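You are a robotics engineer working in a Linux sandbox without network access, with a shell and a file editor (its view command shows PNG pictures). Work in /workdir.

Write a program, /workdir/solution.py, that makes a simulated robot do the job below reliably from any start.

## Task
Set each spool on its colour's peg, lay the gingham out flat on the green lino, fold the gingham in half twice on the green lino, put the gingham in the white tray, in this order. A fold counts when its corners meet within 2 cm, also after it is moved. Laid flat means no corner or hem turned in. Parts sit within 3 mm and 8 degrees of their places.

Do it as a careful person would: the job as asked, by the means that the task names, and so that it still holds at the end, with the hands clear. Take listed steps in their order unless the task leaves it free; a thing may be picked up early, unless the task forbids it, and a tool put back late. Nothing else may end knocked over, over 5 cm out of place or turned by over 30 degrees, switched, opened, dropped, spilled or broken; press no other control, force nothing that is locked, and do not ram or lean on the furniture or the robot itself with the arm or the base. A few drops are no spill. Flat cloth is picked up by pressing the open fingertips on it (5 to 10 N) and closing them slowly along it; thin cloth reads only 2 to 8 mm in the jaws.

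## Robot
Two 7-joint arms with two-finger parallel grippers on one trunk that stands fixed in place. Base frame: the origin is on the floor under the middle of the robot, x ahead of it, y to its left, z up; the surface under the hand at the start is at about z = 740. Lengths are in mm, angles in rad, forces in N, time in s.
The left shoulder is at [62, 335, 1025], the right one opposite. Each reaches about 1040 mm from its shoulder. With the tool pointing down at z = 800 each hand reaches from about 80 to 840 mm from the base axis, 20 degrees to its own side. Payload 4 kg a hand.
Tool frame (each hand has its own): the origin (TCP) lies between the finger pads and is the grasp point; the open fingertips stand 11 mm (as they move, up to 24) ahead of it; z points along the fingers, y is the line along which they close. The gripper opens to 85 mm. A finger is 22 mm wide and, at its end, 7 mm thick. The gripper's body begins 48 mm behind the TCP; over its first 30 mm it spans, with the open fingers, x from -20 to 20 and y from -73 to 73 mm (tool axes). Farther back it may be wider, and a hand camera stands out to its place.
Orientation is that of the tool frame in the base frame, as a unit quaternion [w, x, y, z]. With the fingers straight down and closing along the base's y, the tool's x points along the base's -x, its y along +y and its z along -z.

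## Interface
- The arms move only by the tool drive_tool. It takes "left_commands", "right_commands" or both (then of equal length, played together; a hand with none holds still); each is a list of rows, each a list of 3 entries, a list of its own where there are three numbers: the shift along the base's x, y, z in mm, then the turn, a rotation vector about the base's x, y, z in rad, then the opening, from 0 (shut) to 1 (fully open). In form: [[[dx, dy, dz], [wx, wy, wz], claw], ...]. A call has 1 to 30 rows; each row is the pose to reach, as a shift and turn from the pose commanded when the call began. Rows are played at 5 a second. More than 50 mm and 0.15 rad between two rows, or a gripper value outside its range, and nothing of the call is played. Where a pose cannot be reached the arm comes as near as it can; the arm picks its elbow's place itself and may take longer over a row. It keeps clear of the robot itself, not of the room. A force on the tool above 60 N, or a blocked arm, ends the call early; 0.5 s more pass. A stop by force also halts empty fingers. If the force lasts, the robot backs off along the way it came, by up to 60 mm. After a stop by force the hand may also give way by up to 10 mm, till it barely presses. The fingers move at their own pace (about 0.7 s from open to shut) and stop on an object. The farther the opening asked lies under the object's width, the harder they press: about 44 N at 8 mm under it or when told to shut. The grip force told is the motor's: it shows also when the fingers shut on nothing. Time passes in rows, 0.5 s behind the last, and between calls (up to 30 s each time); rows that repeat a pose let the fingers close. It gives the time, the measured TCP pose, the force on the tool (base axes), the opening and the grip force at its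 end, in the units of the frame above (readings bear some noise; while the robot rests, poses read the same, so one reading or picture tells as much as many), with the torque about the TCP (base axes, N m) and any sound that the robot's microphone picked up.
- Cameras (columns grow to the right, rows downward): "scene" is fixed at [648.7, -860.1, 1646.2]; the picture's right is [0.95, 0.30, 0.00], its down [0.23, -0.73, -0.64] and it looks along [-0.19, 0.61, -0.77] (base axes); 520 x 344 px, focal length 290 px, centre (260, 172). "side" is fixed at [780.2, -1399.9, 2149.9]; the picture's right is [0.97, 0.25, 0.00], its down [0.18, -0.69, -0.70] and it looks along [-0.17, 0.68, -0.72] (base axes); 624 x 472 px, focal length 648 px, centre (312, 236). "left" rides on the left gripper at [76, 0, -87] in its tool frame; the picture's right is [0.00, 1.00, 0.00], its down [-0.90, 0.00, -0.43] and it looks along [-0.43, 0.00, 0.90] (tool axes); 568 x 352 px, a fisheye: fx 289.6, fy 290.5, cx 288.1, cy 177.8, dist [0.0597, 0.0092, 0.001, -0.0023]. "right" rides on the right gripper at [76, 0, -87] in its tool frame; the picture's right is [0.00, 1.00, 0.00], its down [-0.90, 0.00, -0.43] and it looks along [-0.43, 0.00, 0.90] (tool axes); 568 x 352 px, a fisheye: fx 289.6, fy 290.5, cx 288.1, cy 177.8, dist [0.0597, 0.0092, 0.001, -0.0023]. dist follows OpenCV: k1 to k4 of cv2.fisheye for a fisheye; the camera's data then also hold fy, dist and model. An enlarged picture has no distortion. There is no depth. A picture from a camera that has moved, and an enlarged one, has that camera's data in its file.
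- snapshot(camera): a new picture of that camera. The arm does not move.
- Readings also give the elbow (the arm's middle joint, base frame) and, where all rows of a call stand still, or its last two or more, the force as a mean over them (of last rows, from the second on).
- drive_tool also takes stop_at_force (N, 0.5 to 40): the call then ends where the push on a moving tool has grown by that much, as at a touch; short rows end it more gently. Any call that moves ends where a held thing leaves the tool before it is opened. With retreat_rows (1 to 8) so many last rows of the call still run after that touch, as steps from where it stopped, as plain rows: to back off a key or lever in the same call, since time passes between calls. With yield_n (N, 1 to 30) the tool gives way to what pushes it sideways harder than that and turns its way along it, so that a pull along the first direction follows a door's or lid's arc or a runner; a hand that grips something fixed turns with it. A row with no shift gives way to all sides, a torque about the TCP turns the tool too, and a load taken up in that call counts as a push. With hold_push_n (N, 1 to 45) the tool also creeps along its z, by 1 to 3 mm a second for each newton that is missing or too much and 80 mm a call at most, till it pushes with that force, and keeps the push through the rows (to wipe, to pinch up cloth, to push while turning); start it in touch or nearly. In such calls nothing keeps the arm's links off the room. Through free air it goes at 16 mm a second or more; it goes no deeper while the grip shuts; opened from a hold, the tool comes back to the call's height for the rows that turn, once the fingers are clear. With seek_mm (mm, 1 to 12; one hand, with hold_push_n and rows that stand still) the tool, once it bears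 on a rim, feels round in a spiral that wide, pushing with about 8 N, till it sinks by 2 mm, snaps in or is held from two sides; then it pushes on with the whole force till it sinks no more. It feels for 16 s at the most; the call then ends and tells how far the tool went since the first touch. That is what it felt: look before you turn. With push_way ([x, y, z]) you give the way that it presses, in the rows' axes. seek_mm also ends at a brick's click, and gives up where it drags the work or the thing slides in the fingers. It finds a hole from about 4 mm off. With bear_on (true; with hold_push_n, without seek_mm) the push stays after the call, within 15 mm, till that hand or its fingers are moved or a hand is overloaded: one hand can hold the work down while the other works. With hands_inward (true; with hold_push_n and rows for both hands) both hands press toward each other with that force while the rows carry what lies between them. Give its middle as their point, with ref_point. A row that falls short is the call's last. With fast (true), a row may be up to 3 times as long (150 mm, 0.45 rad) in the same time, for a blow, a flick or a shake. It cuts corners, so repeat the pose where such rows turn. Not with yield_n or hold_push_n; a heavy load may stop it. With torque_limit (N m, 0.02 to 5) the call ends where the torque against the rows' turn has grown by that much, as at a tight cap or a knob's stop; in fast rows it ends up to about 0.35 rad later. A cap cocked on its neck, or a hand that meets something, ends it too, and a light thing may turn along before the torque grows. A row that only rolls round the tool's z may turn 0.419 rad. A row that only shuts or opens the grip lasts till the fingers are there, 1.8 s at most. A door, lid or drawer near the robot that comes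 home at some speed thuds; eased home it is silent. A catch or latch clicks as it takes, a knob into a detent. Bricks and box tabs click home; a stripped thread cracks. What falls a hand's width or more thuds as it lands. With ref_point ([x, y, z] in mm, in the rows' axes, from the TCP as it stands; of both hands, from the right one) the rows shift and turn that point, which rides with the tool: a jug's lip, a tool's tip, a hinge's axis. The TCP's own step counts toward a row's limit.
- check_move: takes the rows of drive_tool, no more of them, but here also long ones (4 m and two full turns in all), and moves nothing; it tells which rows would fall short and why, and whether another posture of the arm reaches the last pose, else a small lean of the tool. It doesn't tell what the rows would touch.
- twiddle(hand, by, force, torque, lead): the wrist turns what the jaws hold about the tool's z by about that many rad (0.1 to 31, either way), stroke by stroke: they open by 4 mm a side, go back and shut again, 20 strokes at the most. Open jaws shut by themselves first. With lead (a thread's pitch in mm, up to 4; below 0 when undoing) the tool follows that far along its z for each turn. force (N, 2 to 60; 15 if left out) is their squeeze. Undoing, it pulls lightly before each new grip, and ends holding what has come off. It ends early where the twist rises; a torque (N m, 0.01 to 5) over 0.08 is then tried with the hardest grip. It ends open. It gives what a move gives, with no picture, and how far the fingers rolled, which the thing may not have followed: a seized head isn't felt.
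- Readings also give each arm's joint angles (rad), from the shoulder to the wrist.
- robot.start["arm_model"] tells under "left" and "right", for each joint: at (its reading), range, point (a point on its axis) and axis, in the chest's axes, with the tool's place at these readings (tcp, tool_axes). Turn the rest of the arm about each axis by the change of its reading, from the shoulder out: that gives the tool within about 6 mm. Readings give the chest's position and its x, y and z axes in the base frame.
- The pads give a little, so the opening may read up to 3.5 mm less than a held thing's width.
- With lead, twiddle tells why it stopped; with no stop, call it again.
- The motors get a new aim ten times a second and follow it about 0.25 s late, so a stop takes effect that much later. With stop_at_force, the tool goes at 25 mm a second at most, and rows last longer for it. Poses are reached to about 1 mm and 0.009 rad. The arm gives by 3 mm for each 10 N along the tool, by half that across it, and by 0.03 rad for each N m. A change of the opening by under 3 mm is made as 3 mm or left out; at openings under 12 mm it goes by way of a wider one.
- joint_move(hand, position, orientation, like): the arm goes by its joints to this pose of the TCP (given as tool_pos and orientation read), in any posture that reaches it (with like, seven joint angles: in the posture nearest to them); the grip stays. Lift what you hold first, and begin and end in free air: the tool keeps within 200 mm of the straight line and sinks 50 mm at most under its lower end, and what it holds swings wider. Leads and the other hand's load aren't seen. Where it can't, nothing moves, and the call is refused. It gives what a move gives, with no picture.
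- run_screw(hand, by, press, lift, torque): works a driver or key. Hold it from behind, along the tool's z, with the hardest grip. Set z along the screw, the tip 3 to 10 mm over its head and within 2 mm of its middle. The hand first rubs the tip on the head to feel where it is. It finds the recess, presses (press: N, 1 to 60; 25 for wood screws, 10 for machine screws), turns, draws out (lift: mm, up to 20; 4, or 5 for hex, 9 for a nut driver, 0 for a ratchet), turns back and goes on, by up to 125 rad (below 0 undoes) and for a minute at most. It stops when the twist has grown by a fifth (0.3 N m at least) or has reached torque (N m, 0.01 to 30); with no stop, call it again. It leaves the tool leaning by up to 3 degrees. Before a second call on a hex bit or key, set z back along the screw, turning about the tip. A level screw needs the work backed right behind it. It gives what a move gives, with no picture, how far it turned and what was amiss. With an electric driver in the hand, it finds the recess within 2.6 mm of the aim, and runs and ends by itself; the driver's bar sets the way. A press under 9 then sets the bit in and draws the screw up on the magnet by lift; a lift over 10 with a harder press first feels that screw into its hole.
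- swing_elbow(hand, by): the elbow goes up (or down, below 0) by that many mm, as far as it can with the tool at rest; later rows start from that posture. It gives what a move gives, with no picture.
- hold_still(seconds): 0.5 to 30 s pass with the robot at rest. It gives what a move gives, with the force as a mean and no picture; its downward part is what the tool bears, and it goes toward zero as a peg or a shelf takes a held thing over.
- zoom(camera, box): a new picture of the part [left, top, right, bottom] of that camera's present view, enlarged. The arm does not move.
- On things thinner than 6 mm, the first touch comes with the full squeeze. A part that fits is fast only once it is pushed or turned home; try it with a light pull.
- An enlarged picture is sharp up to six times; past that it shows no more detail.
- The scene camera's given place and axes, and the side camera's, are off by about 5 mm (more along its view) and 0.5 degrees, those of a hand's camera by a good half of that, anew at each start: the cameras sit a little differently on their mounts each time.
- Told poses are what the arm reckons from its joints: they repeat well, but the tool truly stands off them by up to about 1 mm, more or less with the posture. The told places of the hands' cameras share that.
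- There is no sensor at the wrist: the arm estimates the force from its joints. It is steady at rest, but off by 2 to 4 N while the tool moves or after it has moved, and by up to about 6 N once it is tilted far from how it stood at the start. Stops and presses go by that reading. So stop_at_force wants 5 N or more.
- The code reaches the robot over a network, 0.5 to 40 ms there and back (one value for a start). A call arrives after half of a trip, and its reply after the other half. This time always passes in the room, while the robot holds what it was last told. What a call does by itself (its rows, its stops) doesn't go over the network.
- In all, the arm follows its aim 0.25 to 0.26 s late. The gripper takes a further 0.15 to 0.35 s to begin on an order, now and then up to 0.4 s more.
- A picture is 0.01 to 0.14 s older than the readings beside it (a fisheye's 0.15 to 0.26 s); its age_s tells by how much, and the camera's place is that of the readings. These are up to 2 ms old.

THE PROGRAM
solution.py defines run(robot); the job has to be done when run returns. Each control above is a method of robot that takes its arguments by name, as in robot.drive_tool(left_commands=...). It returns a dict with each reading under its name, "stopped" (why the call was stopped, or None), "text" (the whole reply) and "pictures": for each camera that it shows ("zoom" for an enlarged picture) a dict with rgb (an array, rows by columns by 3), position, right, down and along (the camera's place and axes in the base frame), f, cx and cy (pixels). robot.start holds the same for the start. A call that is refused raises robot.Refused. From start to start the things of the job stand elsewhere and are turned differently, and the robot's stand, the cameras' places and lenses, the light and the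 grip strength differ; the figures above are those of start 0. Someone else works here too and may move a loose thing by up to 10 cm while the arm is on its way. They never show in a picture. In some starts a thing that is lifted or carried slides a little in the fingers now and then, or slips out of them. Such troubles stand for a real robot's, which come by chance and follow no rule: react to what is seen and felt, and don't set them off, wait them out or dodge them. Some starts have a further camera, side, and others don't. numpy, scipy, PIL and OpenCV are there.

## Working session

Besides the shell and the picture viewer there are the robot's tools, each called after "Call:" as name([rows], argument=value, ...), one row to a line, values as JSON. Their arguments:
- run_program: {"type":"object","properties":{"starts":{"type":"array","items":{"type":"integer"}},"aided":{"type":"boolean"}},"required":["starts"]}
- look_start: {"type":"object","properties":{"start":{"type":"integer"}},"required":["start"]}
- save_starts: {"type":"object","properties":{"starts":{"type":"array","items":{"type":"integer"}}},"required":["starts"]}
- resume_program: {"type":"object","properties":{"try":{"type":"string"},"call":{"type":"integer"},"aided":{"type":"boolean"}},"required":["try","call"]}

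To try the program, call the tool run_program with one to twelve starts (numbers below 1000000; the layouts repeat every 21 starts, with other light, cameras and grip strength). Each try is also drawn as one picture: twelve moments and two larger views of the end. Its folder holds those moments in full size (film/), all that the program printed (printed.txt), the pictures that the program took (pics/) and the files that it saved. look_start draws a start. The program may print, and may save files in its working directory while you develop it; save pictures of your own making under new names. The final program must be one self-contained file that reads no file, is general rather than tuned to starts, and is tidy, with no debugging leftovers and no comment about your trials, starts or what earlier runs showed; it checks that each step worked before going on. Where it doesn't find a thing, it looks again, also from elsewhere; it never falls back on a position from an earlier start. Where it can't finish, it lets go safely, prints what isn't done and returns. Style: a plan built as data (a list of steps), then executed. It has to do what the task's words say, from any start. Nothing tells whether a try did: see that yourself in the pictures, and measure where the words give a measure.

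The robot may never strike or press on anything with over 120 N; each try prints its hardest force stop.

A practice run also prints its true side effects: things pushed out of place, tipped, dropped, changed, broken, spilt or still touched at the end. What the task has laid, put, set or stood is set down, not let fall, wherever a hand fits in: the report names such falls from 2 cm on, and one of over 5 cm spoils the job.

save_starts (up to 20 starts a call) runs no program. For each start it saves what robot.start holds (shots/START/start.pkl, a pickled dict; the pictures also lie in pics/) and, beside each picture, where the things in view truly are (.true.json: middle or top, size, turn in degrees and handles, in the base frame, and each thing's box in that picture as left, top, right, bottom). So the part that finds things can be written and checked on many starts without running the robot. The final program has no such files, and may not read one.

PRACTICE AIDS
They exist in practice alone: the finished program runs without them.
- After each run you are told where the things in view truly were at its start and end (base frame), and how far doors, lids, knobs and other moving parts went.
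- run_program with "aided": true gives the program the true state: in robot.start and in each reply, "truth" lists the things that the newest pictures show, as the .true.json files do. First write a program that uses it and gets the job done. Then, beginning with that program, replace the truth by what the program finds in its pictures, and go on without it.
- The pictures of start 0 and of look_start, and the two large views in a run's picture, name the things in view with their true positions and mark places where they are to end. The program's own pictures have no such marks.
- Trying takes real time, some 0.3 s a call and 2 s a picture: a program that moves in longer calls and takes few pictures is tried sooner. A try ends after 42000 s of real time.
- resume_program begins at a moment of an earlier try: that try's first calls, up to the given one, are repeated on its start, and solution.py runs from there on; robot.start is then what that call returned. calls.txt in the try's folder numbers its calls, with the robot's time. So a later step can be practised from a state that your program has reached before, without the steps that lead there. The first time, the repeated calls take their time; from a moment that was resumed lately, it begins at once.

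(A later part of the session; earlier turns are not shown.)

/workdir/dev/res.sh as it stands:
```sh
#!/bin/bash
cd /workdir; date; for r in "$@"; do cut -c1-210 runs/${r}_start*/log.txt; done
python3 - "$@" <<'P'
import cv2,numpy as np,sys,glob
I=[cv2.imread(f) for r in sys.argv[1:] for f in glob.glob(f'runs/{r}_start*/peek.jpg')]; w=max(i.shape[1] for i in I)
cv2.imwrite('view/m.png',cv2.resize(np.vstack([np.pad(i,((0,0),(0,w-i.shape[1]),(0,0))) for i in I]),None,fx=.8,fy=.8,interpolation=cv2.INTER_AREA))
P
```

```bash
cd /workdir && dev/res.sh 046 047 048 049
```

```text
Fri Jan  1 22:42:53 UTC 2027
[5 t293]   NOT OK {'left': (array([498.,  42., 774.]), 4.72, array([-0.,  0.]), array([496.,  44., 769.]), 4.72, [0.723, 0.833, 0.239, 1.578, -0.251, 0.766, -1.953]), 'right': (array([ 499., -120.,  774.]), 1.5
[8 t295] pinched l[497, 42, 794] w4.0 r[498, -120, 794] w4.4 [[641, -131, 741], [356, -129, 741], [355, -134, 742], [624, -136, 748]] 0.41
[12 t301] hang l[261, 34, 949] w4.0 r[260, -129, 950] w4.4 [[268, -137, 768], [255, -136, 769], [247, -142, 775], [286, -136, 789]] 0.06
[15 t311]   NOT OK {'left': (array([676.,  34., 839.]), 4.71, array([0., 0.]), array([674.,  35., 830.]), 4.71, [0.525, 1.105, 0.262, 0.716, -0.239, 1.339, -1.918]), 'right': (array([ 676., -128.,  833.]), 1.57
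Traceback (most recent call last):
  File "solution.py", line 1146, in run
    try: _run(robot)
         ~~~~^^^^^^^
  File "solution.py", line 1137, in run
    lift_lay2(B,C,Y,C.place+[150,0],np.pi/2,np.array([1.,0]),[(400,195),(200,155),(30,50),(0,30)])
    ~~~~~~~~~^^^^^^^^^^^^^^^^^^^^^^^^^^^^^^^^^^^^^^^^^^^^^^^^^^^^^^^^^^^^^^^^^^^^^^^^^^^^^^^^^^^^^
  File "solution.py", line 1131, in lift_lay2
    A.grip({h:W for h in HANDS}); B.move({h:[A.pose(h).shifted(at(12*way,25)),A.pose(h).shifted(at(15*way,60))] for h in HANDS},step=20); state('free'); peek(B,['right'])
                                  ~~~~~~^^^^^^^^^^^^^^^^^^^^^^^^^^^^^^^^^^^^^^^^^^^^^^^^^^^^^^^^^^^^^^^^^^^^^^^^^^^^^^^^^^^^^^^^^^^^^^^^
  File "solution.py", line 632, in move
    raise Trouble(self.arms.last["stopped"] or "a pose is out of reach")
<run_path>.Trouble: a pose is out of reach

[8 t295] pinched l[497, 42, 802] w4.0 r[499, -120, 802] w10.8 [[646, -126, 741], [348, -128, 741], [344, -132, 742], [638, -128, 748]] 0.42
[12 t301] hang l[261, 34, 950] w4.0 r[260, -129, 950] w10.8 [[249, -35, 708], [230, -33, 712], [239, -135, 761], [285, -136, 780]] 0.08
[15 t309] free [[443, -31, 741], [444, -19, 743], [494, -135, 741], [520, -142, 741]] 0.32
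((34,), 18, 6, 50) [12, 27, 116, 126, 135, 145]
[5 t292]   NOT OK {'left': (array([498.,  42., 772.]), 4.72, array([-0.,  0.]), array([496.,  43., 766.]), 4.72, [0.716, 0.838, 0.23, 1.574, -0.25, 0.763, -1.958]), 'right': (array([ 499., -120.,  772.]), 1.58,
[8 t295] pinched l[497, 42, 792] w4.0 r[498, -120, 792] w4.0 [[643, -130, 742], [355, -129, 741], [354, -135, 742], [631, -132, 748]] 0.42
[12 t301] hang l[260, 35, 950] w4.0 r[261, -129, 949] w4.0 [[271, -135, 768], [257, -136, 770], [244, -139, 772], [288, -129, 784]] 0.06
[15 t310]   NOT OK {'left': (array([677.,  33., 838.]), 4.72, array([0., 0.]), array([674.,  35., 831.]), 4.72, [0.522, 1.105, 0.253, 0.712, -0.232, 1.342, -1.925]), 'right': (array([ 675., -129.,  836.]), 1.58
Traceback (most recent call last):
  File "solution.py", line 1146, in run
    try: _run(robot)
         ~~~~^^^^^^^
  File "solution.py", line 1137, in run
    lift_lay2(B,C,Y,C.place+[150,0],np.pi/2,np.array([1.,0]),[(400,195),(200,155),(30,50),(0,30)])
    ~~~~~~~~~^^^^^^^^^^^^^^^^^^^^^^^^^^^^^^^^^^^^^^^^^^^^^^^^^^^^^^^^^^^^^^^^^^^^^^^^^^^^^^^^^^^^^
  File "solution.py", line 1131, in lift_lay2
    A.grip({h:W for h in HANDS}); B.move({h:[A.pose(h).shifted(at(12*way,25)),A.pose(h).shifted(at(15*way,60))] for h in HANDS},step=20); state('free'); peek(B,['right'])
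                                  ~~~~~~^^^^^^^^^^^^^^^^^^^^^^^^^^^^^^^^^^^^^^^^^^^^^^^^^^^^^^^^^^^^^^^^^^^^^^^^^^^^^^^^^^^^^^^^^^^^^^^^
  File "solution.py", line 632, in move
    raise Trouble(self.arms.last["stopped"] or "a pose is out of reach")
<run_path>.Trouble: a pose is out of reach

[9 t297]   NOT OK {'left': (array([498.,  42., 782.]), 4.72, array([-0.,  0.]), array([495.,  44., 776.]), 4.72, [0.724, 0.817, 0.241, 1.578, -0.25, 0.78, -1.958]), 'right': (array([ 499., -120.,  782.]), 1.58,
[12 t300] pinched l[498, 42, 802] w4.0 r[498, -120, 802] w10.0 [[651, -124, 742], [347, -130, 741], [345, -133, 742], [638, -128, 748]] 0.43
[16 t306] hang l[260, 34, 949] w4.0 r[260, -129, 950] w10.0 [[256, -28, 706], [236, -33, 710], [242, -137, 763], [287, -135, 778]] 0.08
[19 t314] free [[441, -19, 741], [442, -15, 744], [494, -134, 741], [516, -142, 741]] 0.31
((48, 50), 18, 6, None) [5, 23, 127, 130, 144, 147]
```

```bash
cd /workdir && ls && ls dev runs | head -150
```

```text
__pycache__
dev
pics
runs
shots
solution.py
start0
summ.py
summ2.py
view
dev:
base.py
bench.py
cal.py
cal2.py
cal3.py
clog.py
cloth.py
cloth_v1.py
cs.py
dbg.py
e1.py
e10.py
e11.py
e12.py
e13.py
e14.py
e15.py
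e16.py
e17.py
e18.py
e19.py
e2.py
e20.py
e21.py
e23.py
e24.py
e25.py
e26.py
e3.py
e4.py
e5.py
e6.py
e7.py
e8.py
e9.py
log.py
mk.sh
mont.py
motion.py
pj.py
res.sh
see.py
seecloth.py
seecloth_v1.py
show.sh
spools.py
t1.py
t2.py
t3.py
tail.py
x.py
y.py

runs:
003_start4
004_start0
005_start0
006_start0
007_start0
008_start0
009_start0
010_start0
011_start0
012_start0
013_start0
014_start0
016_start11
016_start16
016_start17
016_start2
016_start20
016_start4
017_start0
017_start16
017_start19
018_start0
018_start1
018_start10
018_start16
018_start19
018_start20
018_start3
018_start7
019_start15
019_start18
019_start19
019_start3
019_start8
020_start15
021_start18
022_start18
023_start18
024_start18
025_start18
026_start18
027_start18
028_start18
029_start18
030_start18
031_start18
032_start18
033_start8
034_start18
034_start3
034_start5
034_start8
035_start8
036_start8
037_start8
038_start8
039_start8
040_start8
041_start8
042_start8
043_start8
044_start8
045_start8
046_start8
047_start8
048_start8
049_start8
```

```bash
cd /workdir && cat dev/motion.py dev/bench.py
```

```text
import itertools

import cv2
import numpy as np
from scipy.spatial.transform import Rotation

HANDS = ("left", "right")
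SHOULDER = {"left": np.array([62.0, 335.0, 1025.0]), "right": np.array([62.0, -335.0, 1025.0])}
UPPER_ARM, FOREARM, HAND_LENGTH = 421.0, 314.0, 310.0
FULL_OPENING = 85.0
DOWN = np.diag([-1.0, 1.0, -1.0])
CAMERA_AT = np.array([76.0, 0.0, -87.0])
UP = np.array([0.0, 0.0, 1.0])


def norm(v):
    return float(np.linalg.norm(v))


def unit(v):
    v = np.asarray(v, float)
    return v / max(norm(v), 1e-9)


def at(xy, z):
    return np.array([xy[0], xy[1], z], float)


def heading(v):
    return float(np.arctan2(v[1], v[0]))


def toward(angle):
    return np.array([np.cos(angle), np.sin(angle)])


def across(v):
    return np.array([-v[1], v[0]], float)


def wrap(angle, period=2 * np.pi):
    return (angle + period / 2) % period - period / 2


def rotation(vector):
    return Rotation.from_rotvec(vector).as_matrix()


def other(hand):
    return HANDS[hand == "left"]


def side_of(hand):
    return np.sign(SHOULDER[hand][1])


def tip_ahead(width):
    """How far the fingertips stand ahead of the TCP at this opening."""
    return float(np.sqrt(57.15 ** 2 - (width / 2 - 4.9) ** 2) - 32.8)


class Pose:
    """A hand's place, its yaw (not wrapped), the way and angle its tips lean, and its opening."""

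    def __init__(self, p, yaw, lean=(0.0, 0.0), width=FULL_OPENING):
        self.p, self.yaw = np.array(p, float), float(yaw)
        self.lean, self.width = np.array(lean, float), float(width)

    @property
    def axes(self):
        return rotation([self.lean[1], -self.lean[0], 0]) @ rotation([0, 0, self.yaw]) @ DOWN

    def but(self, **changes):
        return Pose(**{**vars(self), **changes})

    def shifted(self, shift):
        return self.but(p=self.p + shift)

    def blend(self, goal, t):
        return Pose(**{k: v + t * (vars(goal)[k] - v) for k, v in vars(self).items()})


def split_axes(axes):
    """The yaw and lean of a tool frame."""
    z = axes[:, 2]
    lean = unit(z[:2]) * np.arccos(np.clip(-z[2], -1, 1))
    upright = rotation([lean[1], -lean[0], 0]).T @ axes
    return heading(-upright[:, 0]), lean


def mid_yaw(hand, p):
    """The yaw at which the wrist's last joint stands in the middle of its range."""
    return heading(np.asarray(p)[:2] - SHOULDER[hand][:2]) + np.pi


def easy_yaw(hand, p, yaw, period=np.pi):
    """Of the yaws that are alike, the one that leaves the wrist most room."""
    middle = mid_yaw(hand, p)
    return middle + wrap(yaw - middle, period)


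def in_reach(hand, pose, margin=30.0):
    z = pose.axes[:, 2]
    arm = pose.p - HAND_LENGTH * z - SHOULDER[hand]
    d = norm(arm)
    if not 265 < d < UPPER_ARM + FOREARM - margin:
        return False
    along = (d * d + UPPER_ARM ** 2 - FOREARM ** 2) / (2 * d)
    elbow = along * arm / d + np.sqrt(UPPER_ARM ** 2 - along ** 2) * unit(UP - arm * arm[2] / d ** 2)
    return unit(arm - elbow) @ z > np.cos(1.9)


def reachable(hand, pose):
    """The pose, with the tips leaning away from the shoulder as far as the arm needs."""
    outward = unit(pose.p[:2] - SHOULDER[hand][:2])
    for angle in np.arange(0, 1.3, 0.03):
        trial = pose.but(lean=pose.lean + angle * outward)
        if in_reach(hand, trial):
            return trial
    return pose


class Arms:
    """Moves the hands through absolute poses."""

    def __init__(self, robot):
        self.robot, self.last = robot, robot.start
        self.asked = {h: 0.0 if self.last[h + "_finger_force"] > 5 else self.opening(h) for h in HANDS}

    def opening(self, hand):
        return min(float(self.last[hand + "_gripper_width"]), FULL_OPENING)

    def force(self, hand):
        return np.array(self.last[hand + "_force"], float)

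    def pose(self, hand):
        w, x, y, z = self.last[hand + "_orientation"]
        yaw, lean = split_axes(Rotation.from_quat([x, y, z, w]).as_matrix())
        p = self.last[hand + "_tool_pos"]
        roll = self.last[hand + "_joint angles"][6] * (1 if hand == "left" else -1)
        guess = mid_yaw(hand, p) - roll
        return Pose(p, guess + wrap(yaw - guess), lean, self.asked[hand])

    def move(self, paths, step=45.0, turn=0.14, **options):
        """Takes each hand through its list of poses; the lists are equally long and played together."""
        now = {h: self.pose(h) for h in paths}
        rows = {h: [] for h in paths}
        for goals in zip(*paths.values()):
            legs = [(now[h], goal) for h, goal in zip(paths, goals)]
            count = max(self.rows_needed(a, b, step, turn) for a, b in legs)
            for h, (a, b) in zip(paths, legs):
                rows[h] += [a.blend(b, (i + 1) / count) for i in range(count)]
                now[h] = b
        for first in range(0, len(next(iter(rows.values()))), 30):
            part = {h: rows[h][first:first + 30] for h in paths}
            self.last = self.robot.drive_tool(**{h + "_commands": self.encode(h, part[h]) for h in paths}, **options)
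            self.asked.update({h: part[h][-1].width for h in paths})
            if self.last["stopped"]:
                return False
            if "hold_push_n" not in options and any(norm(self.pose(h).p - part[h][-1].p) > 8 for h in paths):
                return False
        return True

    @staticmethod
    def rows_needed(a, b, step, turn):
        tilt, roll = norm(b.lean - a.lean), abs(b.yaw - a.yaw)
        upright = max(norm(a.lean), norm(b.lean)) < 0.5
        angle = np.hypot(tilt, roll) * 1.05 if upright else tilt + roll
        return int(max(1, np.ceil(norm(b.p - a.p) / step), np.ceil(angle / turn)))

    def encode(self, hand, poses):
        base = self.pose(hand)
        return [[(q.p - base.p).tolist(), Rotation.from_matrix(q.axes @ base.axes.T).as_rotvec().tolist(),
                 float(np.clip(q.width / FULL_OPENING, 0, 1))] for q in poses]

    def go(self, hand, *poses, **options):
        return self.move({hand: poses}, **options)

    def grip(self, widths):
        self.move({h: [self.pose(h).but(width=w)] for h, w in widths.items()})

    def rest(self, seconds=0.5):
        self.last = self.robot.hold_still(seconds=seconds)


# ---------------------------------------------------------------- the hands at the table

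LOOK_LEAN = 0.245
CLEAR_Z = TABLE + 125
HOME_POSTURE = [-0.3, 0.25, -0.25, 1.55, 0.05, 1.38, 0.0]


class Trouble(Exception):
    """A move or a grip did not go as it should."""


def hand_shape(pose):
    """Balls (x, y, z, radius) that fill the hand."""
    half, tip = pose.width / 2, tip_ahead(pose.width)
    finger = [(x, half + 4.5, tip - back, 4.5) for x in (-7, 0, 7) for back in (4.5, 12)]
    finger += [(x, half + 8, tip - back, 8) for x in (-4, 4) for back in (22, 34)]
    finger += [(0, half + 16, -28, 16), (0, 25 + half / 2, -55, 22)]
    body = [(0, 0, -70, 25), (0, 0, -105, 45), (0, 0, -150, 48), (0, 0, -200, 48), (0, 0, -260, 50),
            (76, 0, -98, 28), (50, 0, -125, 28), (-45, 0, -135, 26)]
    balls = np.concatenate([finger, np.array(finger) * [1, -1, 1, 1], body])
    return np.column_stack([pose.p + balls[:, :3] @ pose.axes.T, balls[:, 3]])


def clearance(view, levels, pose):
    """The hand's least distance from the things in levels, which maps a height to the distance from those that high."""
    balls, least = hand_shape(pose), 1e3
    for height, distance in levels.items():
        over = np.maximum(balls[:, 2] - height, 0)
        low = over < balls[:, 3]
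        if low.any():
            least = min(least, (view.at(distance, balls[low, :2]) - np.sqrt(balls[low, 3] ** 2 - over[low] ** 2)).min())
    return least


def eye_pose(hand, xy, height, yaw=None, width=FULL_OPENING):
    """The pose in which the hand's camera looks down on this place from that height over the table."""
    yaw = mid_yaw(hand, xy) if yaw is None else easy_yaw(hand, xy, yaw)
    pose = Pose((0, 0, 0), yaw, -LOOK_LEAN * toward(yaw), width)
    pose = pose.but(p=at(xy, TABLE + height) - pose.axes @ CAMERA_AT)
    wrist = pose.p - HAND_LENGTH * pose.axes[:, 2] - SHOULDER[hand]
    return pose.shifted(unit(wrist) * (np.clip(norm(wrist), 285, 690) - norm(wrist)))


def parked(hand):
    place = np.array([400.0, side_of(hand) * 480, TABLE + 330])
    return Pose(place, mid_yaw(hand, place))


class Bench:
    """The robot's hands and cameras, and what they have seen of the table."""

    def __init__(self, robot):
        self.robot, self.arms = robot, Arms(robot)
        self.offsets = {hand: np.zeros(3) for hand in HANDS}
        self.overview, self.table = [], None

    def move(self, paths, **options):
        if not self.arms.move(paths, **options):
            raise Trouble(self.arms.last["stopped"] or "a pose is out of reach")

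    def go(self, hand, *poses, **options):
        self.move({hand: poses}, **options)

    def travel(self, hand, goal, height=CLEAR_Z):
        """Goes to the goal by a way that stays over what is on the table."""
        now = self.arms.pose(hand)
        rise, fall = (pose.but(p=at(pose.p, max(pose.p[2], height))) for pose in (now, goal))
        steps = [rise] if now.p[2] < height - 5 else []
        steps += [within_reach(hand, rise.blend(fall, t)) for t in (0.25, 0.5, 0.75)] + [fall]
        if goal.p[2] < height:
            steps += [fall.blend(goal, t) for t in (0.4, 0.7, 0.88, 1)]
        self.go(hand, *steps)

    def travel_both(self, goals):
        """Takes the hands to their goals together, over what is on the table."""
        paths = {}
        for hand, goal in goals.items():
            rise, fall = (pose.but(p=at(pose.p, max(pose.p[2], CLEAR_Z))) for pose in (self.arms.pose(hand), goal))
            paths[hand] = [within_reach(hand, rise.blend(fall, t)) for t in (0, 0.25, 0.5, 0.75)]
            paths[hand] += [fall, fall.blend(goal, 0.5), fall.blend(goal, 0.85), goal]
        self.move(paths)

    def picture(self, hand, box=ABOVE_FINGERS):
        self.arms.rest()
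        return Picture(self.robot.zoom(camera=hand, box=list(box))["pictures"]["zoom"], self.offsets[hand])

    def look(self, hand, xy, height, yaw=None, box=ABOVE_FINGERS):
        self.travel(hand, eye_pose(hand, xy, height, yaw))
        return self.picture(hand, box)

    def park(self, hand):
        """Takes the hand out of the other one's way."""
        if norm(self.arms.pose(hand).p - parked(hand).p) > 20:
            self.travel(hand, parked(hand))

    def go_home(self):
        """Parks both hands, each arm with its elbow up and a little outward."""
        for hand in sorted(HANDS, key=lambda h: self.arms.pose(h).p[0]):
            pose = parked(hand)
            x, y, z, w = Rotation.from_matrix(pose.axes).as_quat()
            try:
                self.arms.last = self.robot.joint_move(hand=hand, position=pose.p.tolist(), orientation=[w, x, y, z],
                                                       like=HOME_POSTURE)
            except self.robot.Refused:
                self.arms.go(hand, pose)

    def look_with_both(self, places, height):
        """A wide picture from each hand, the cameras on the inner side."""
        self.travel_both({hand: eye_pose(hand, xy, height, np.pi / 2 + np.pi * (hand == "right"))
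                          for hand, xy in zip(HANDS, places)})
        return [self.picture(hand, WIDE) for hand in HANDS]

    def survey(self):
        """Looks the whole table over and finds the lino."""
        self.map_table(self.look_with_both(((530, 330), (530, -230)), 500) +
                       self.look_with_both(((530, 50), (530, -510)), 500))

    def calibrate(self):
        """Measures where the hands' cameras sit, against bare lino."""
        for hand in HANDS:
            self.park(other(hand))
            reach = np.linalg.norm(self.table.xy - SHOULDER[hand][:2], axis=-1)
            aim = self.free_place(self.table, (480, 0), (reach < 570) & (self.table.xy[..., 0] > 380)) + [60, 0]
            self.travel(hand, Pose(at(aim, TABLE + 130), easy_yaw(hand, aim, np.pi, 2 * np.pi)))
            self.offsets[hand] = camera_offset(self.picture(hand, FINGERTIPS))
        for hand, picture in zip(itertools.cycle(HANDS), self.overview):
            picture.eye = picture.eye + self.offsets[hand] @ picture.axes
        self.map_table(self.overview)
        self.park("right")

    def map_table(self, pictures):
        self.overview, self.table = pictures, Map(pictures, TABLE, (540, -85), np.array([400, 640]), 2.0)
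        view = self.table
        patches = view.outlines(view.grown(view.grown(view.lino, -8), 8))
        if not patches or area(patches[0]) < 300 ** 2:
            raise Trouble("the green lino is not in sight")
        self.lino = view.filled(hull(patches[0]))

    def on_lino(self, xy, margin=0.0):
        return self.table.at(self.table.grown(self.lino, margin), xy) > 0.5

    def free_place(self, view, near, allowed, ignored=False):
        """A place on the lino with plenty of room round it, drawn toward near."""
        bare = view.grown(view.grown(view.lino | ignored, 3), -3) & self.on_lino(view.xy)
        merit = np.minimum(view.distance(~bare), 130) - 0.15 * np.linalg.norm(view.xy - near, axis=-1)
        return view.xy[np.unravel_index(np.where(allowed, merit, -1e4).argmax(), merit.shape)]


def within_reach(hand, pose):
    """The pose, raised if that takes the wrist far enough from the shoulder."""
    wrist = pose.p - HAND_LENGTH * pose.axes[:, 2] - SHOULDER[hand]
    return pose.shifted(UP * max(np.sqrt(max(275 ** 2 - wrist[:2] @ wrist[:2], 0)) - wrist[2], 0) * (norm(wrist) < 275))
```

```bash
cd /workdir && cat dev/cloth.py
```

```text
# ---------------------------------------------------------------- the cloth

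PINCH_WIDTH, PINCH_PUSH = 40.0, 6.0
INWARD_DRAG, SMOOTH = 24.0, True
GOOD_CORNER = 0.3


def yaw_along(hand, way):
    """The yaw at which the fingers close along this way, so that it points to the other hand at a yaw of pi."""
    return np.pi + wrap(heading(way) + side_of(hand) * np.pi / 2)


def over_table(xy, yaw, width=PINCH_WIDTH):
    return Pose(at(xy, TABLE + tip_ahead(width) + 7), yaw, width=width)


def hem_pose(hand, hem):
    """The pose just over the cloth in which the fingers close along the hem."""
    return over_table(hem.xy + FROM_HEM * hem.inward, yaw_along(hand, hem.along))


def can_pinch(hand, pose):
    return in_reach(hand, pose, 20) and abs(pose.yaw - mid_yaw(hand, pose.p)) < 2.6


def arms_apart(poses):
    """How far each hand is from the other arm, seen from above."""
    return min(np.linalg.norm(np.linspace(SHOULDER[hand], poses[hand].p, 40)[:, :2] - poses[other(hand)].p[:2], axis=1).min()
               for hand in HANDS)


class Cloth:
    """Spreads the gingham, folds it and puts it in the tray."""

    def __init__(self, bench):
        self.bench, self.arms, self.place = bench, bench.arms, None

    def choose_place(self):
        """Finds the middle of the widest strip of free lino."""
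        view = self.bench.table
        bare = view.grown(view.grown(view.lino | view.grown(view.gingham(), 12), 12), -12)
        ys, x = view.xy[:, 0, 1], 510.0
        blocked = ys[np.any(~bare & (abs(view.xy[..., 0] - x) < SIDE / 2), 1)]
        room = abs(ys[:, None] - blocked).min(1) - SIDE / 2
        best = np.argmax(np.minimum(room, 50) - 0.1 * abs(ys))
        self.place = np.array([x, ys[best]])
        self.far_end = min(view.xy[self.bench.lino, 0].max() - 45, 780)
        print("place", self.place, room[best], self.far_end)

    def read(self, pictures, middle, half=330):
        view = Map(pictures, TABLE + 2, middle, half)
        outlines = view.outlines(view.gingham())
        if not outlines or area(outlines[0]) < 50 ** 2:
            raise Trouble("the gingham is not in sight")
        corners = find_corners(view, outlines[0])
        show(view, outlines[0], corners)
        return outlines[0], corners

    def inspect(self):
        """The cloth's outline and corners, seen with both hands."""
        return self.read(self.bench.look_with_both([self.place + [0, 115 * side_of(h)] for h in HANDS], 470), self.place)

    def press(self, hands, push):
        self.arms.move({hand: [self.arms.pose(hand).shifted(-4 * UP)] * 4 for hand in hands}, hold_push_n=push)

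    def pinch(self, poses, slack=0.0):
        """Presses the open fingertips on the cloth, gathers some slack between the hands, shuts and lifts a little."""
        arms = self.arms
        self.bench.travel_both(poses)
        self.press(poses, PINCH_PUSH)
        if slack:
            arms.move({hand: [arms.pose(hand).shifted(slack * unit(poses[other(hand)].p - poses[hand].p))]
                       for hand in poses}, step=8, hold_push_n=PINCH_PUSH)
        arms.move({hand: [arms.pose(hand).but(width=0)] for hand in poses}, hold_push_n=PINCH_PUSH)
        arms.move({hand: [arms.pose(hand).shifted(25 * UP)] for hand in poses})
        state("pinched")
        self.check_hold(poses)

    def check_hold(self, hands):
        if any(self.arms.opening(hand) < 0.7 for hand in hands):
            raise Trouble("the cloth is not in the fingers")

    def take_hems(self, hems):
        """Looks at each hand's place on a hem from close by and pinches it."""
        self.bench.travel_both({hand: eye_pose(hand, hem.xy, 240, hem_pose(hand, hem).yaw) for hand, hem in hems.items()})
        poses = {}
        for hand, hem in hems.items():
            found = [h for c in self.read([self.bench.picture(hand)], hem.xy, 130)[1] for h in c.hems
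                     if norm(h.xy - hem.xy) < 25 and h.along @ hem.along > 0.7]
            if not found:
                raise Trouble("a corner is no longer where it was seen")
            poses[hand] = hem_pose(hand, min(found, key=lambda h: norm(h.xy - hem.xy)))
        self.pinch(poses, (PINCH_WIDTH / 2 + 2) * (len(poses) - 1))

    def release(self, hands):
        self.arms.grip({hand: PINCH_WIDTH for hand in hands})
        self.bench.move({hand: [self.arms.pose(hand).shifted(55 * UP)] for hand in hands}, step=20)
        state("released")

    def let_go(self):
        """Lowers whatever the hands still hold, opens them and lifts them clear."""
        for hand in HANDS:
            if self.arms.asked[hand] == 0:
                if self.arms.opening(hand) > 0.7:
                    now = self.arms.pose(hand)
                    self.arms.go(hand, reachable(hand, now.but(p=at(now.p, min(now.p[2], TABLE + 105)))), step=30)
                self.arms.grip({hand: 50})
        for hand in HANDS:
            now = self.arms.pose(hand)
            self.arms.go(hand, within_reach(hand, now.but(p=at(now.p, max(now.p[2], CLEAR_Z + 100)))))
        self.bench.go_home()

    def lane(self, hand):
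        return self.place + [-200, -130 * side_of(hand)], self.place + [165, 25 + 180 * side_of(hand)]

    def trail(self, hand):
        """Lifts the held cloth till it hangs free and lays it out behind the hand."""
        self.bench.park(other(hand))
        first, last = self.lane(hand)
        now, yaw = self.arms.pose(hand), yaw_along(hand, first - last)
        lift = [now.but(p=at(now.p, TABLE + 200)), Pose(at((now.p[:2] + self.place) / 2, TABLE + 450), now.yaw, width=0),
                Pose(at(first, TABLE + 470), yaw, width=0)]
        self.bench.go(hand, *[reachable(hand, pose) for pose in lift], step=35)
        self.arms.rest(1.0)
        lay = [Pose(at(first + t * (last - first), TABLE + z), yaw, width=0) for t, z in ((0.35, 300), (0.7, 130), (1, 60))]
        self.bench.go(hand, *[reachable(hand, pose) for pose in lay], step=28)
        state("trailed")
        self.check_hold([hand])

    def shake_out(self, outline):
        """Takes the heap by its top and draws it out, so that a corner trails behind."""
        middle = centroid(outline)
        hand = min(HANDS, key=lambda h: norm(middle - SHOULDER[h][:2]))
        self.bench.park(other(hand))
        for height in (50, 36):
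            pose = reachable(hand, Pose(at(middle, TABLE + height), mid_yaw(hand, middle), width=50))
            self.bench.travel(hand, pose)
            self.arms.grip({hand: 0})
            state("heap")
            if self.arms.opening(hand) > 1:
                break
        else:
            self.pinch({hand: reachable(hand, over_table(middle, mid_yaw(hand, middle)))})
        self.trail(hand)
        return hand

    def abreast(self, middle, z, gap, yaws=None, turn=np.pi / 2):
        """Poses of the shut hands that far apart on a level line."""
        poses = {hand: Pose(at(middle + side_of(hand) * gap / 2 * toward(turn), TABLE + z),
                            yaws[hand] if yaws else np.pi, width=0) for hand in HANDS}
        return {hand: reachable(hand, within_reach(hand, pose)) for hand, pose in poses.items()}

    def move_abreast(self, stages, **options):
        self.bench.move({hand: [stage[hand] for stage in stages] for hand in HANDS}, **options)

    def gap(self):
        return norm(self.arms.pose("left").p - self.arms.pose("right").p)

    def hang(self, goal, height, yaws=None):
        """Lifts the cloth by both hands and brings them side by side over the goal."""
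        now = {hand: self.arms.pose(hand) for hand in HANDS}
        line, middle = now["left"].p - now["right"].p, (now["left"].p + now["right"].p)[:2] / 2
        turn = wrap(np.pi / 2 - heading(line))
        self.move_abreast([self.abreast(middle + t * (goal - middle), z * height, norm(line[:2]) - 4,
                                        {h: now[h].yaw + t * ((yaws[h] if yaws else np.pi) - now[h].yaw) for h in HANDS},
                                        heading(line) + t * turn)
                           for t, z in ((0, 0.33), (0.2, 0.66), (0.5, 0.95), (0.75, 1), (1, 1))], step=35)

    def draw_taut(self, middle, height, most):
        """Draws the hands apart till the cloth between them is taut; tells how far apart they are then."""
        for _ in range(4):
            goal = self.abreast(middle, height, max(self.gap(), most))
            free = self.arms.move({hand: [goal[hand]] for hand in HANDS}, stop_at_force=7)
            pull = (self.arms.force("right") - self.arms.force("left"))[1] / 2
            print("  stretch", round(self.gap()), round(pull, 1))
            if free or pull > 2.5:
                break
        state("taut")
        self.check_hold(HANDS)
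        return self.gap() - (0 if free else 7)

    def spread(self, way, most):
        """Hangs the cloth between the hands and lays it down behind them, going that way along x."""
        end = self.place[0] + way * (SIDE / 2 - FROM_HEM - 8)
        start = np.clip(end - way * 470, 205, self.far_end)
        self.hang(np.array([start, self.place[1]]), 385)
        gap = self.draw_taut(np.array([start, self.place[1]]), 385, most)
        aside = max(gap - SIDE, 0) / 2
        self.move_abreast([self.abreast(np.array([x, self.place[1] + y]), z, gap) for x, y, z in
                           ((start, 0, 368), (start + way * 100, 0, 316), (end - way * 45, aside, 64), (end, aside, 59))],
                          step=25)
        state("laid")
        return gap

    def smooth_out(self, way, gap):
        """Lowers the held hem so that its ends fall outward, and strokes the two pleats flat."""
        arms = self.arms
        middle = self.place + [way * (SIDE / 2 - FROM_HEM), 0]
        self.move_abreast([self.abreast(middle, 29, gap - 2 * INWARD_DRAG)], step=12)
        state("lowered")
        if not SMOOTH:
            return self.release(HANDS)
        self.press(HANDS, 4)
        outward = INWARD_DRAG + PINCH_WIDTH / 2 - 2
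        arms.move({hand: [arms.pose(hand).but(width=PINCH_WIDTH).shifted([0, side_of(hand) * outward, 0])]
                   for hand in HANDS}, step=8, hold_push_n=4)
        self.bench.move({hand: [arms.pose(hand).shifted(55 * UP)] for hand in HANDS}, step=20)
        state("smoothed")

    def next_corner(self, holder, aim):
        """Takes, with the free hand, the best corner of the cloth that trails behind the holder."""
        free, held = other(holder), self.arms.pose(holder)
        yaw = yaw_along(free, held.p[:2] - aim)
        options = []
        for corner in self.read([self.bench.look(free, aim, 430, yaw + np.pi / 2, WIDE)], aim, 300)[1]:
            distance = norm(corner.xy - held.p[:2])
            for hem in corner.hems:
                pose = hem_pose(free, hem)
                if can_pinch(free, pose) and arms_apart({free: pose, holder: held}) > 165:
                    merit = min(corner.quality, 0.45) + 0.2 * (240 < distance < 345) * (corner.quality > 0.15)
                    options.append((merit + distance / 4000 + 0.02 * hem.along @ unit(held.p[:2] - hem.xy), corner, hem))
        if not options:
            raise Trouble("no second corner is free")
        _, corner, hem = max(options, key=lambda option: option[0])
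        print("  next", corner.xy, round(corner.quality, 2), round(norm(corner.xy - held.p[:2])))
        self.take_hems({free: hem})
        return corner

    def open_out(self, holder, by_corner):
        """Opens the trailing cloth out, taking corner after corner with the free hand till two of them share a hem."""
        aim = np.mean(self.lane(holder), 0) + [-50, -45 * side_of(holder)]
        for _ in range(5):
            self.next_corner(holder, aim)
            if by_corner:
                gap = self.spread(1, 440)
                if gap < 350:
                    break
                aim = self.place + [-40, 0]
            self.release([holder])
            holder = other(holder)
            if not by_corner:
                self.trail(holder)
                by_corner, aim = True, np.mean(self.lane(holder), 0) + [-50, -45 * side_of(holder)]
        self.release([hand for hand in HANDS if self.arms.asked[hand] == 0])

    def best_pair(self, outline, corners):
        """Places near the ends of one hem that the hands can take together; or None."""
        pairs, open_share = [], area(outline) / SIDE ** 2
        for left, right in itertools.permutations(corners, 2):
            line, hems = left.xy - right.xy, {"left": left.hem_toward(right.xy), "right": right.hem_toward(left.xy)}
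            poses = {hand: hem_pose(hand, hem) for hand, hem in hems.items()}
            shared = min(hems["right"].along @ unit(line), -hems["left"].along @ unit(line),
                         hems["left"].inward @ hems["right"].inward) > 0.85
            quality = min(left.quality, right.quality)
            if shared and 270 < norm(line) < SIDE + 20 and unit(line)[1] > 0.6 and (quality > 0.2 or open_share > 0.65) \
                    and all(can_pinch(hand, poses[hand]) for hand in HANDS):
                pairs.append((quality + min(norm(line), SIDE) / 100 + 0.3 * self.last_way * hems["left"].inward[0], hems))
        return max(pairs, key=lambda pair: pair[0])[1] if pairs else None

    def lay_flat(self):
        self.bench.survey()
        self.choose_place()
        self.last_way = 1
        outline, corners = self.read(self.bench.overview, (540, -85), np.array([400, 640]))
        for _ in range(14):
            sheet = Sheet(outline)
            print("  sheet", sheet.sides, round(sheet.flaw, 1), round(sheet.area / SIDE ** 2, 3), sheet.is_flat())
            if sheet.is_flat() and ENOUGH():
                return sheet
            pair = self.best_pair(outline, corners)
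            singles = [(hand, hem) for c in corners if c.quality > GOOD_CORNER for hem in c.hems
                       for hand in sorted(HANDS, key=lambda h: -side_of(h) * (c.xy - self.place)[1])
                       if can_pinch(hand, hem_pose(hand, hem))]
            try:
                if pair:
                    self.last_way = way = -np.sign(pair["left"].inward[0])
                    self.take_hems(pair)
                    self.smooth_out(way, self.spread(way, self.gap() + 25))
                elif singles:
                    hand, hem = singles[0]
                    self.bench.park(other(hand))
                    self.take_hems({hand: hem})
                    self.trail(hand)
                    self.open_out(hand, True)
                    self.last_way = 1
                else:
                    self.open_out(self.shake_out(outline), False)
                    self.last_way = 1
            except Trouble as trouble:
                print(f"gingham: {trouble}; looking again")
                self.let_go()
            outline, corners = self.inspect()
        raise Trouble("the gingham does not lie flat")
```

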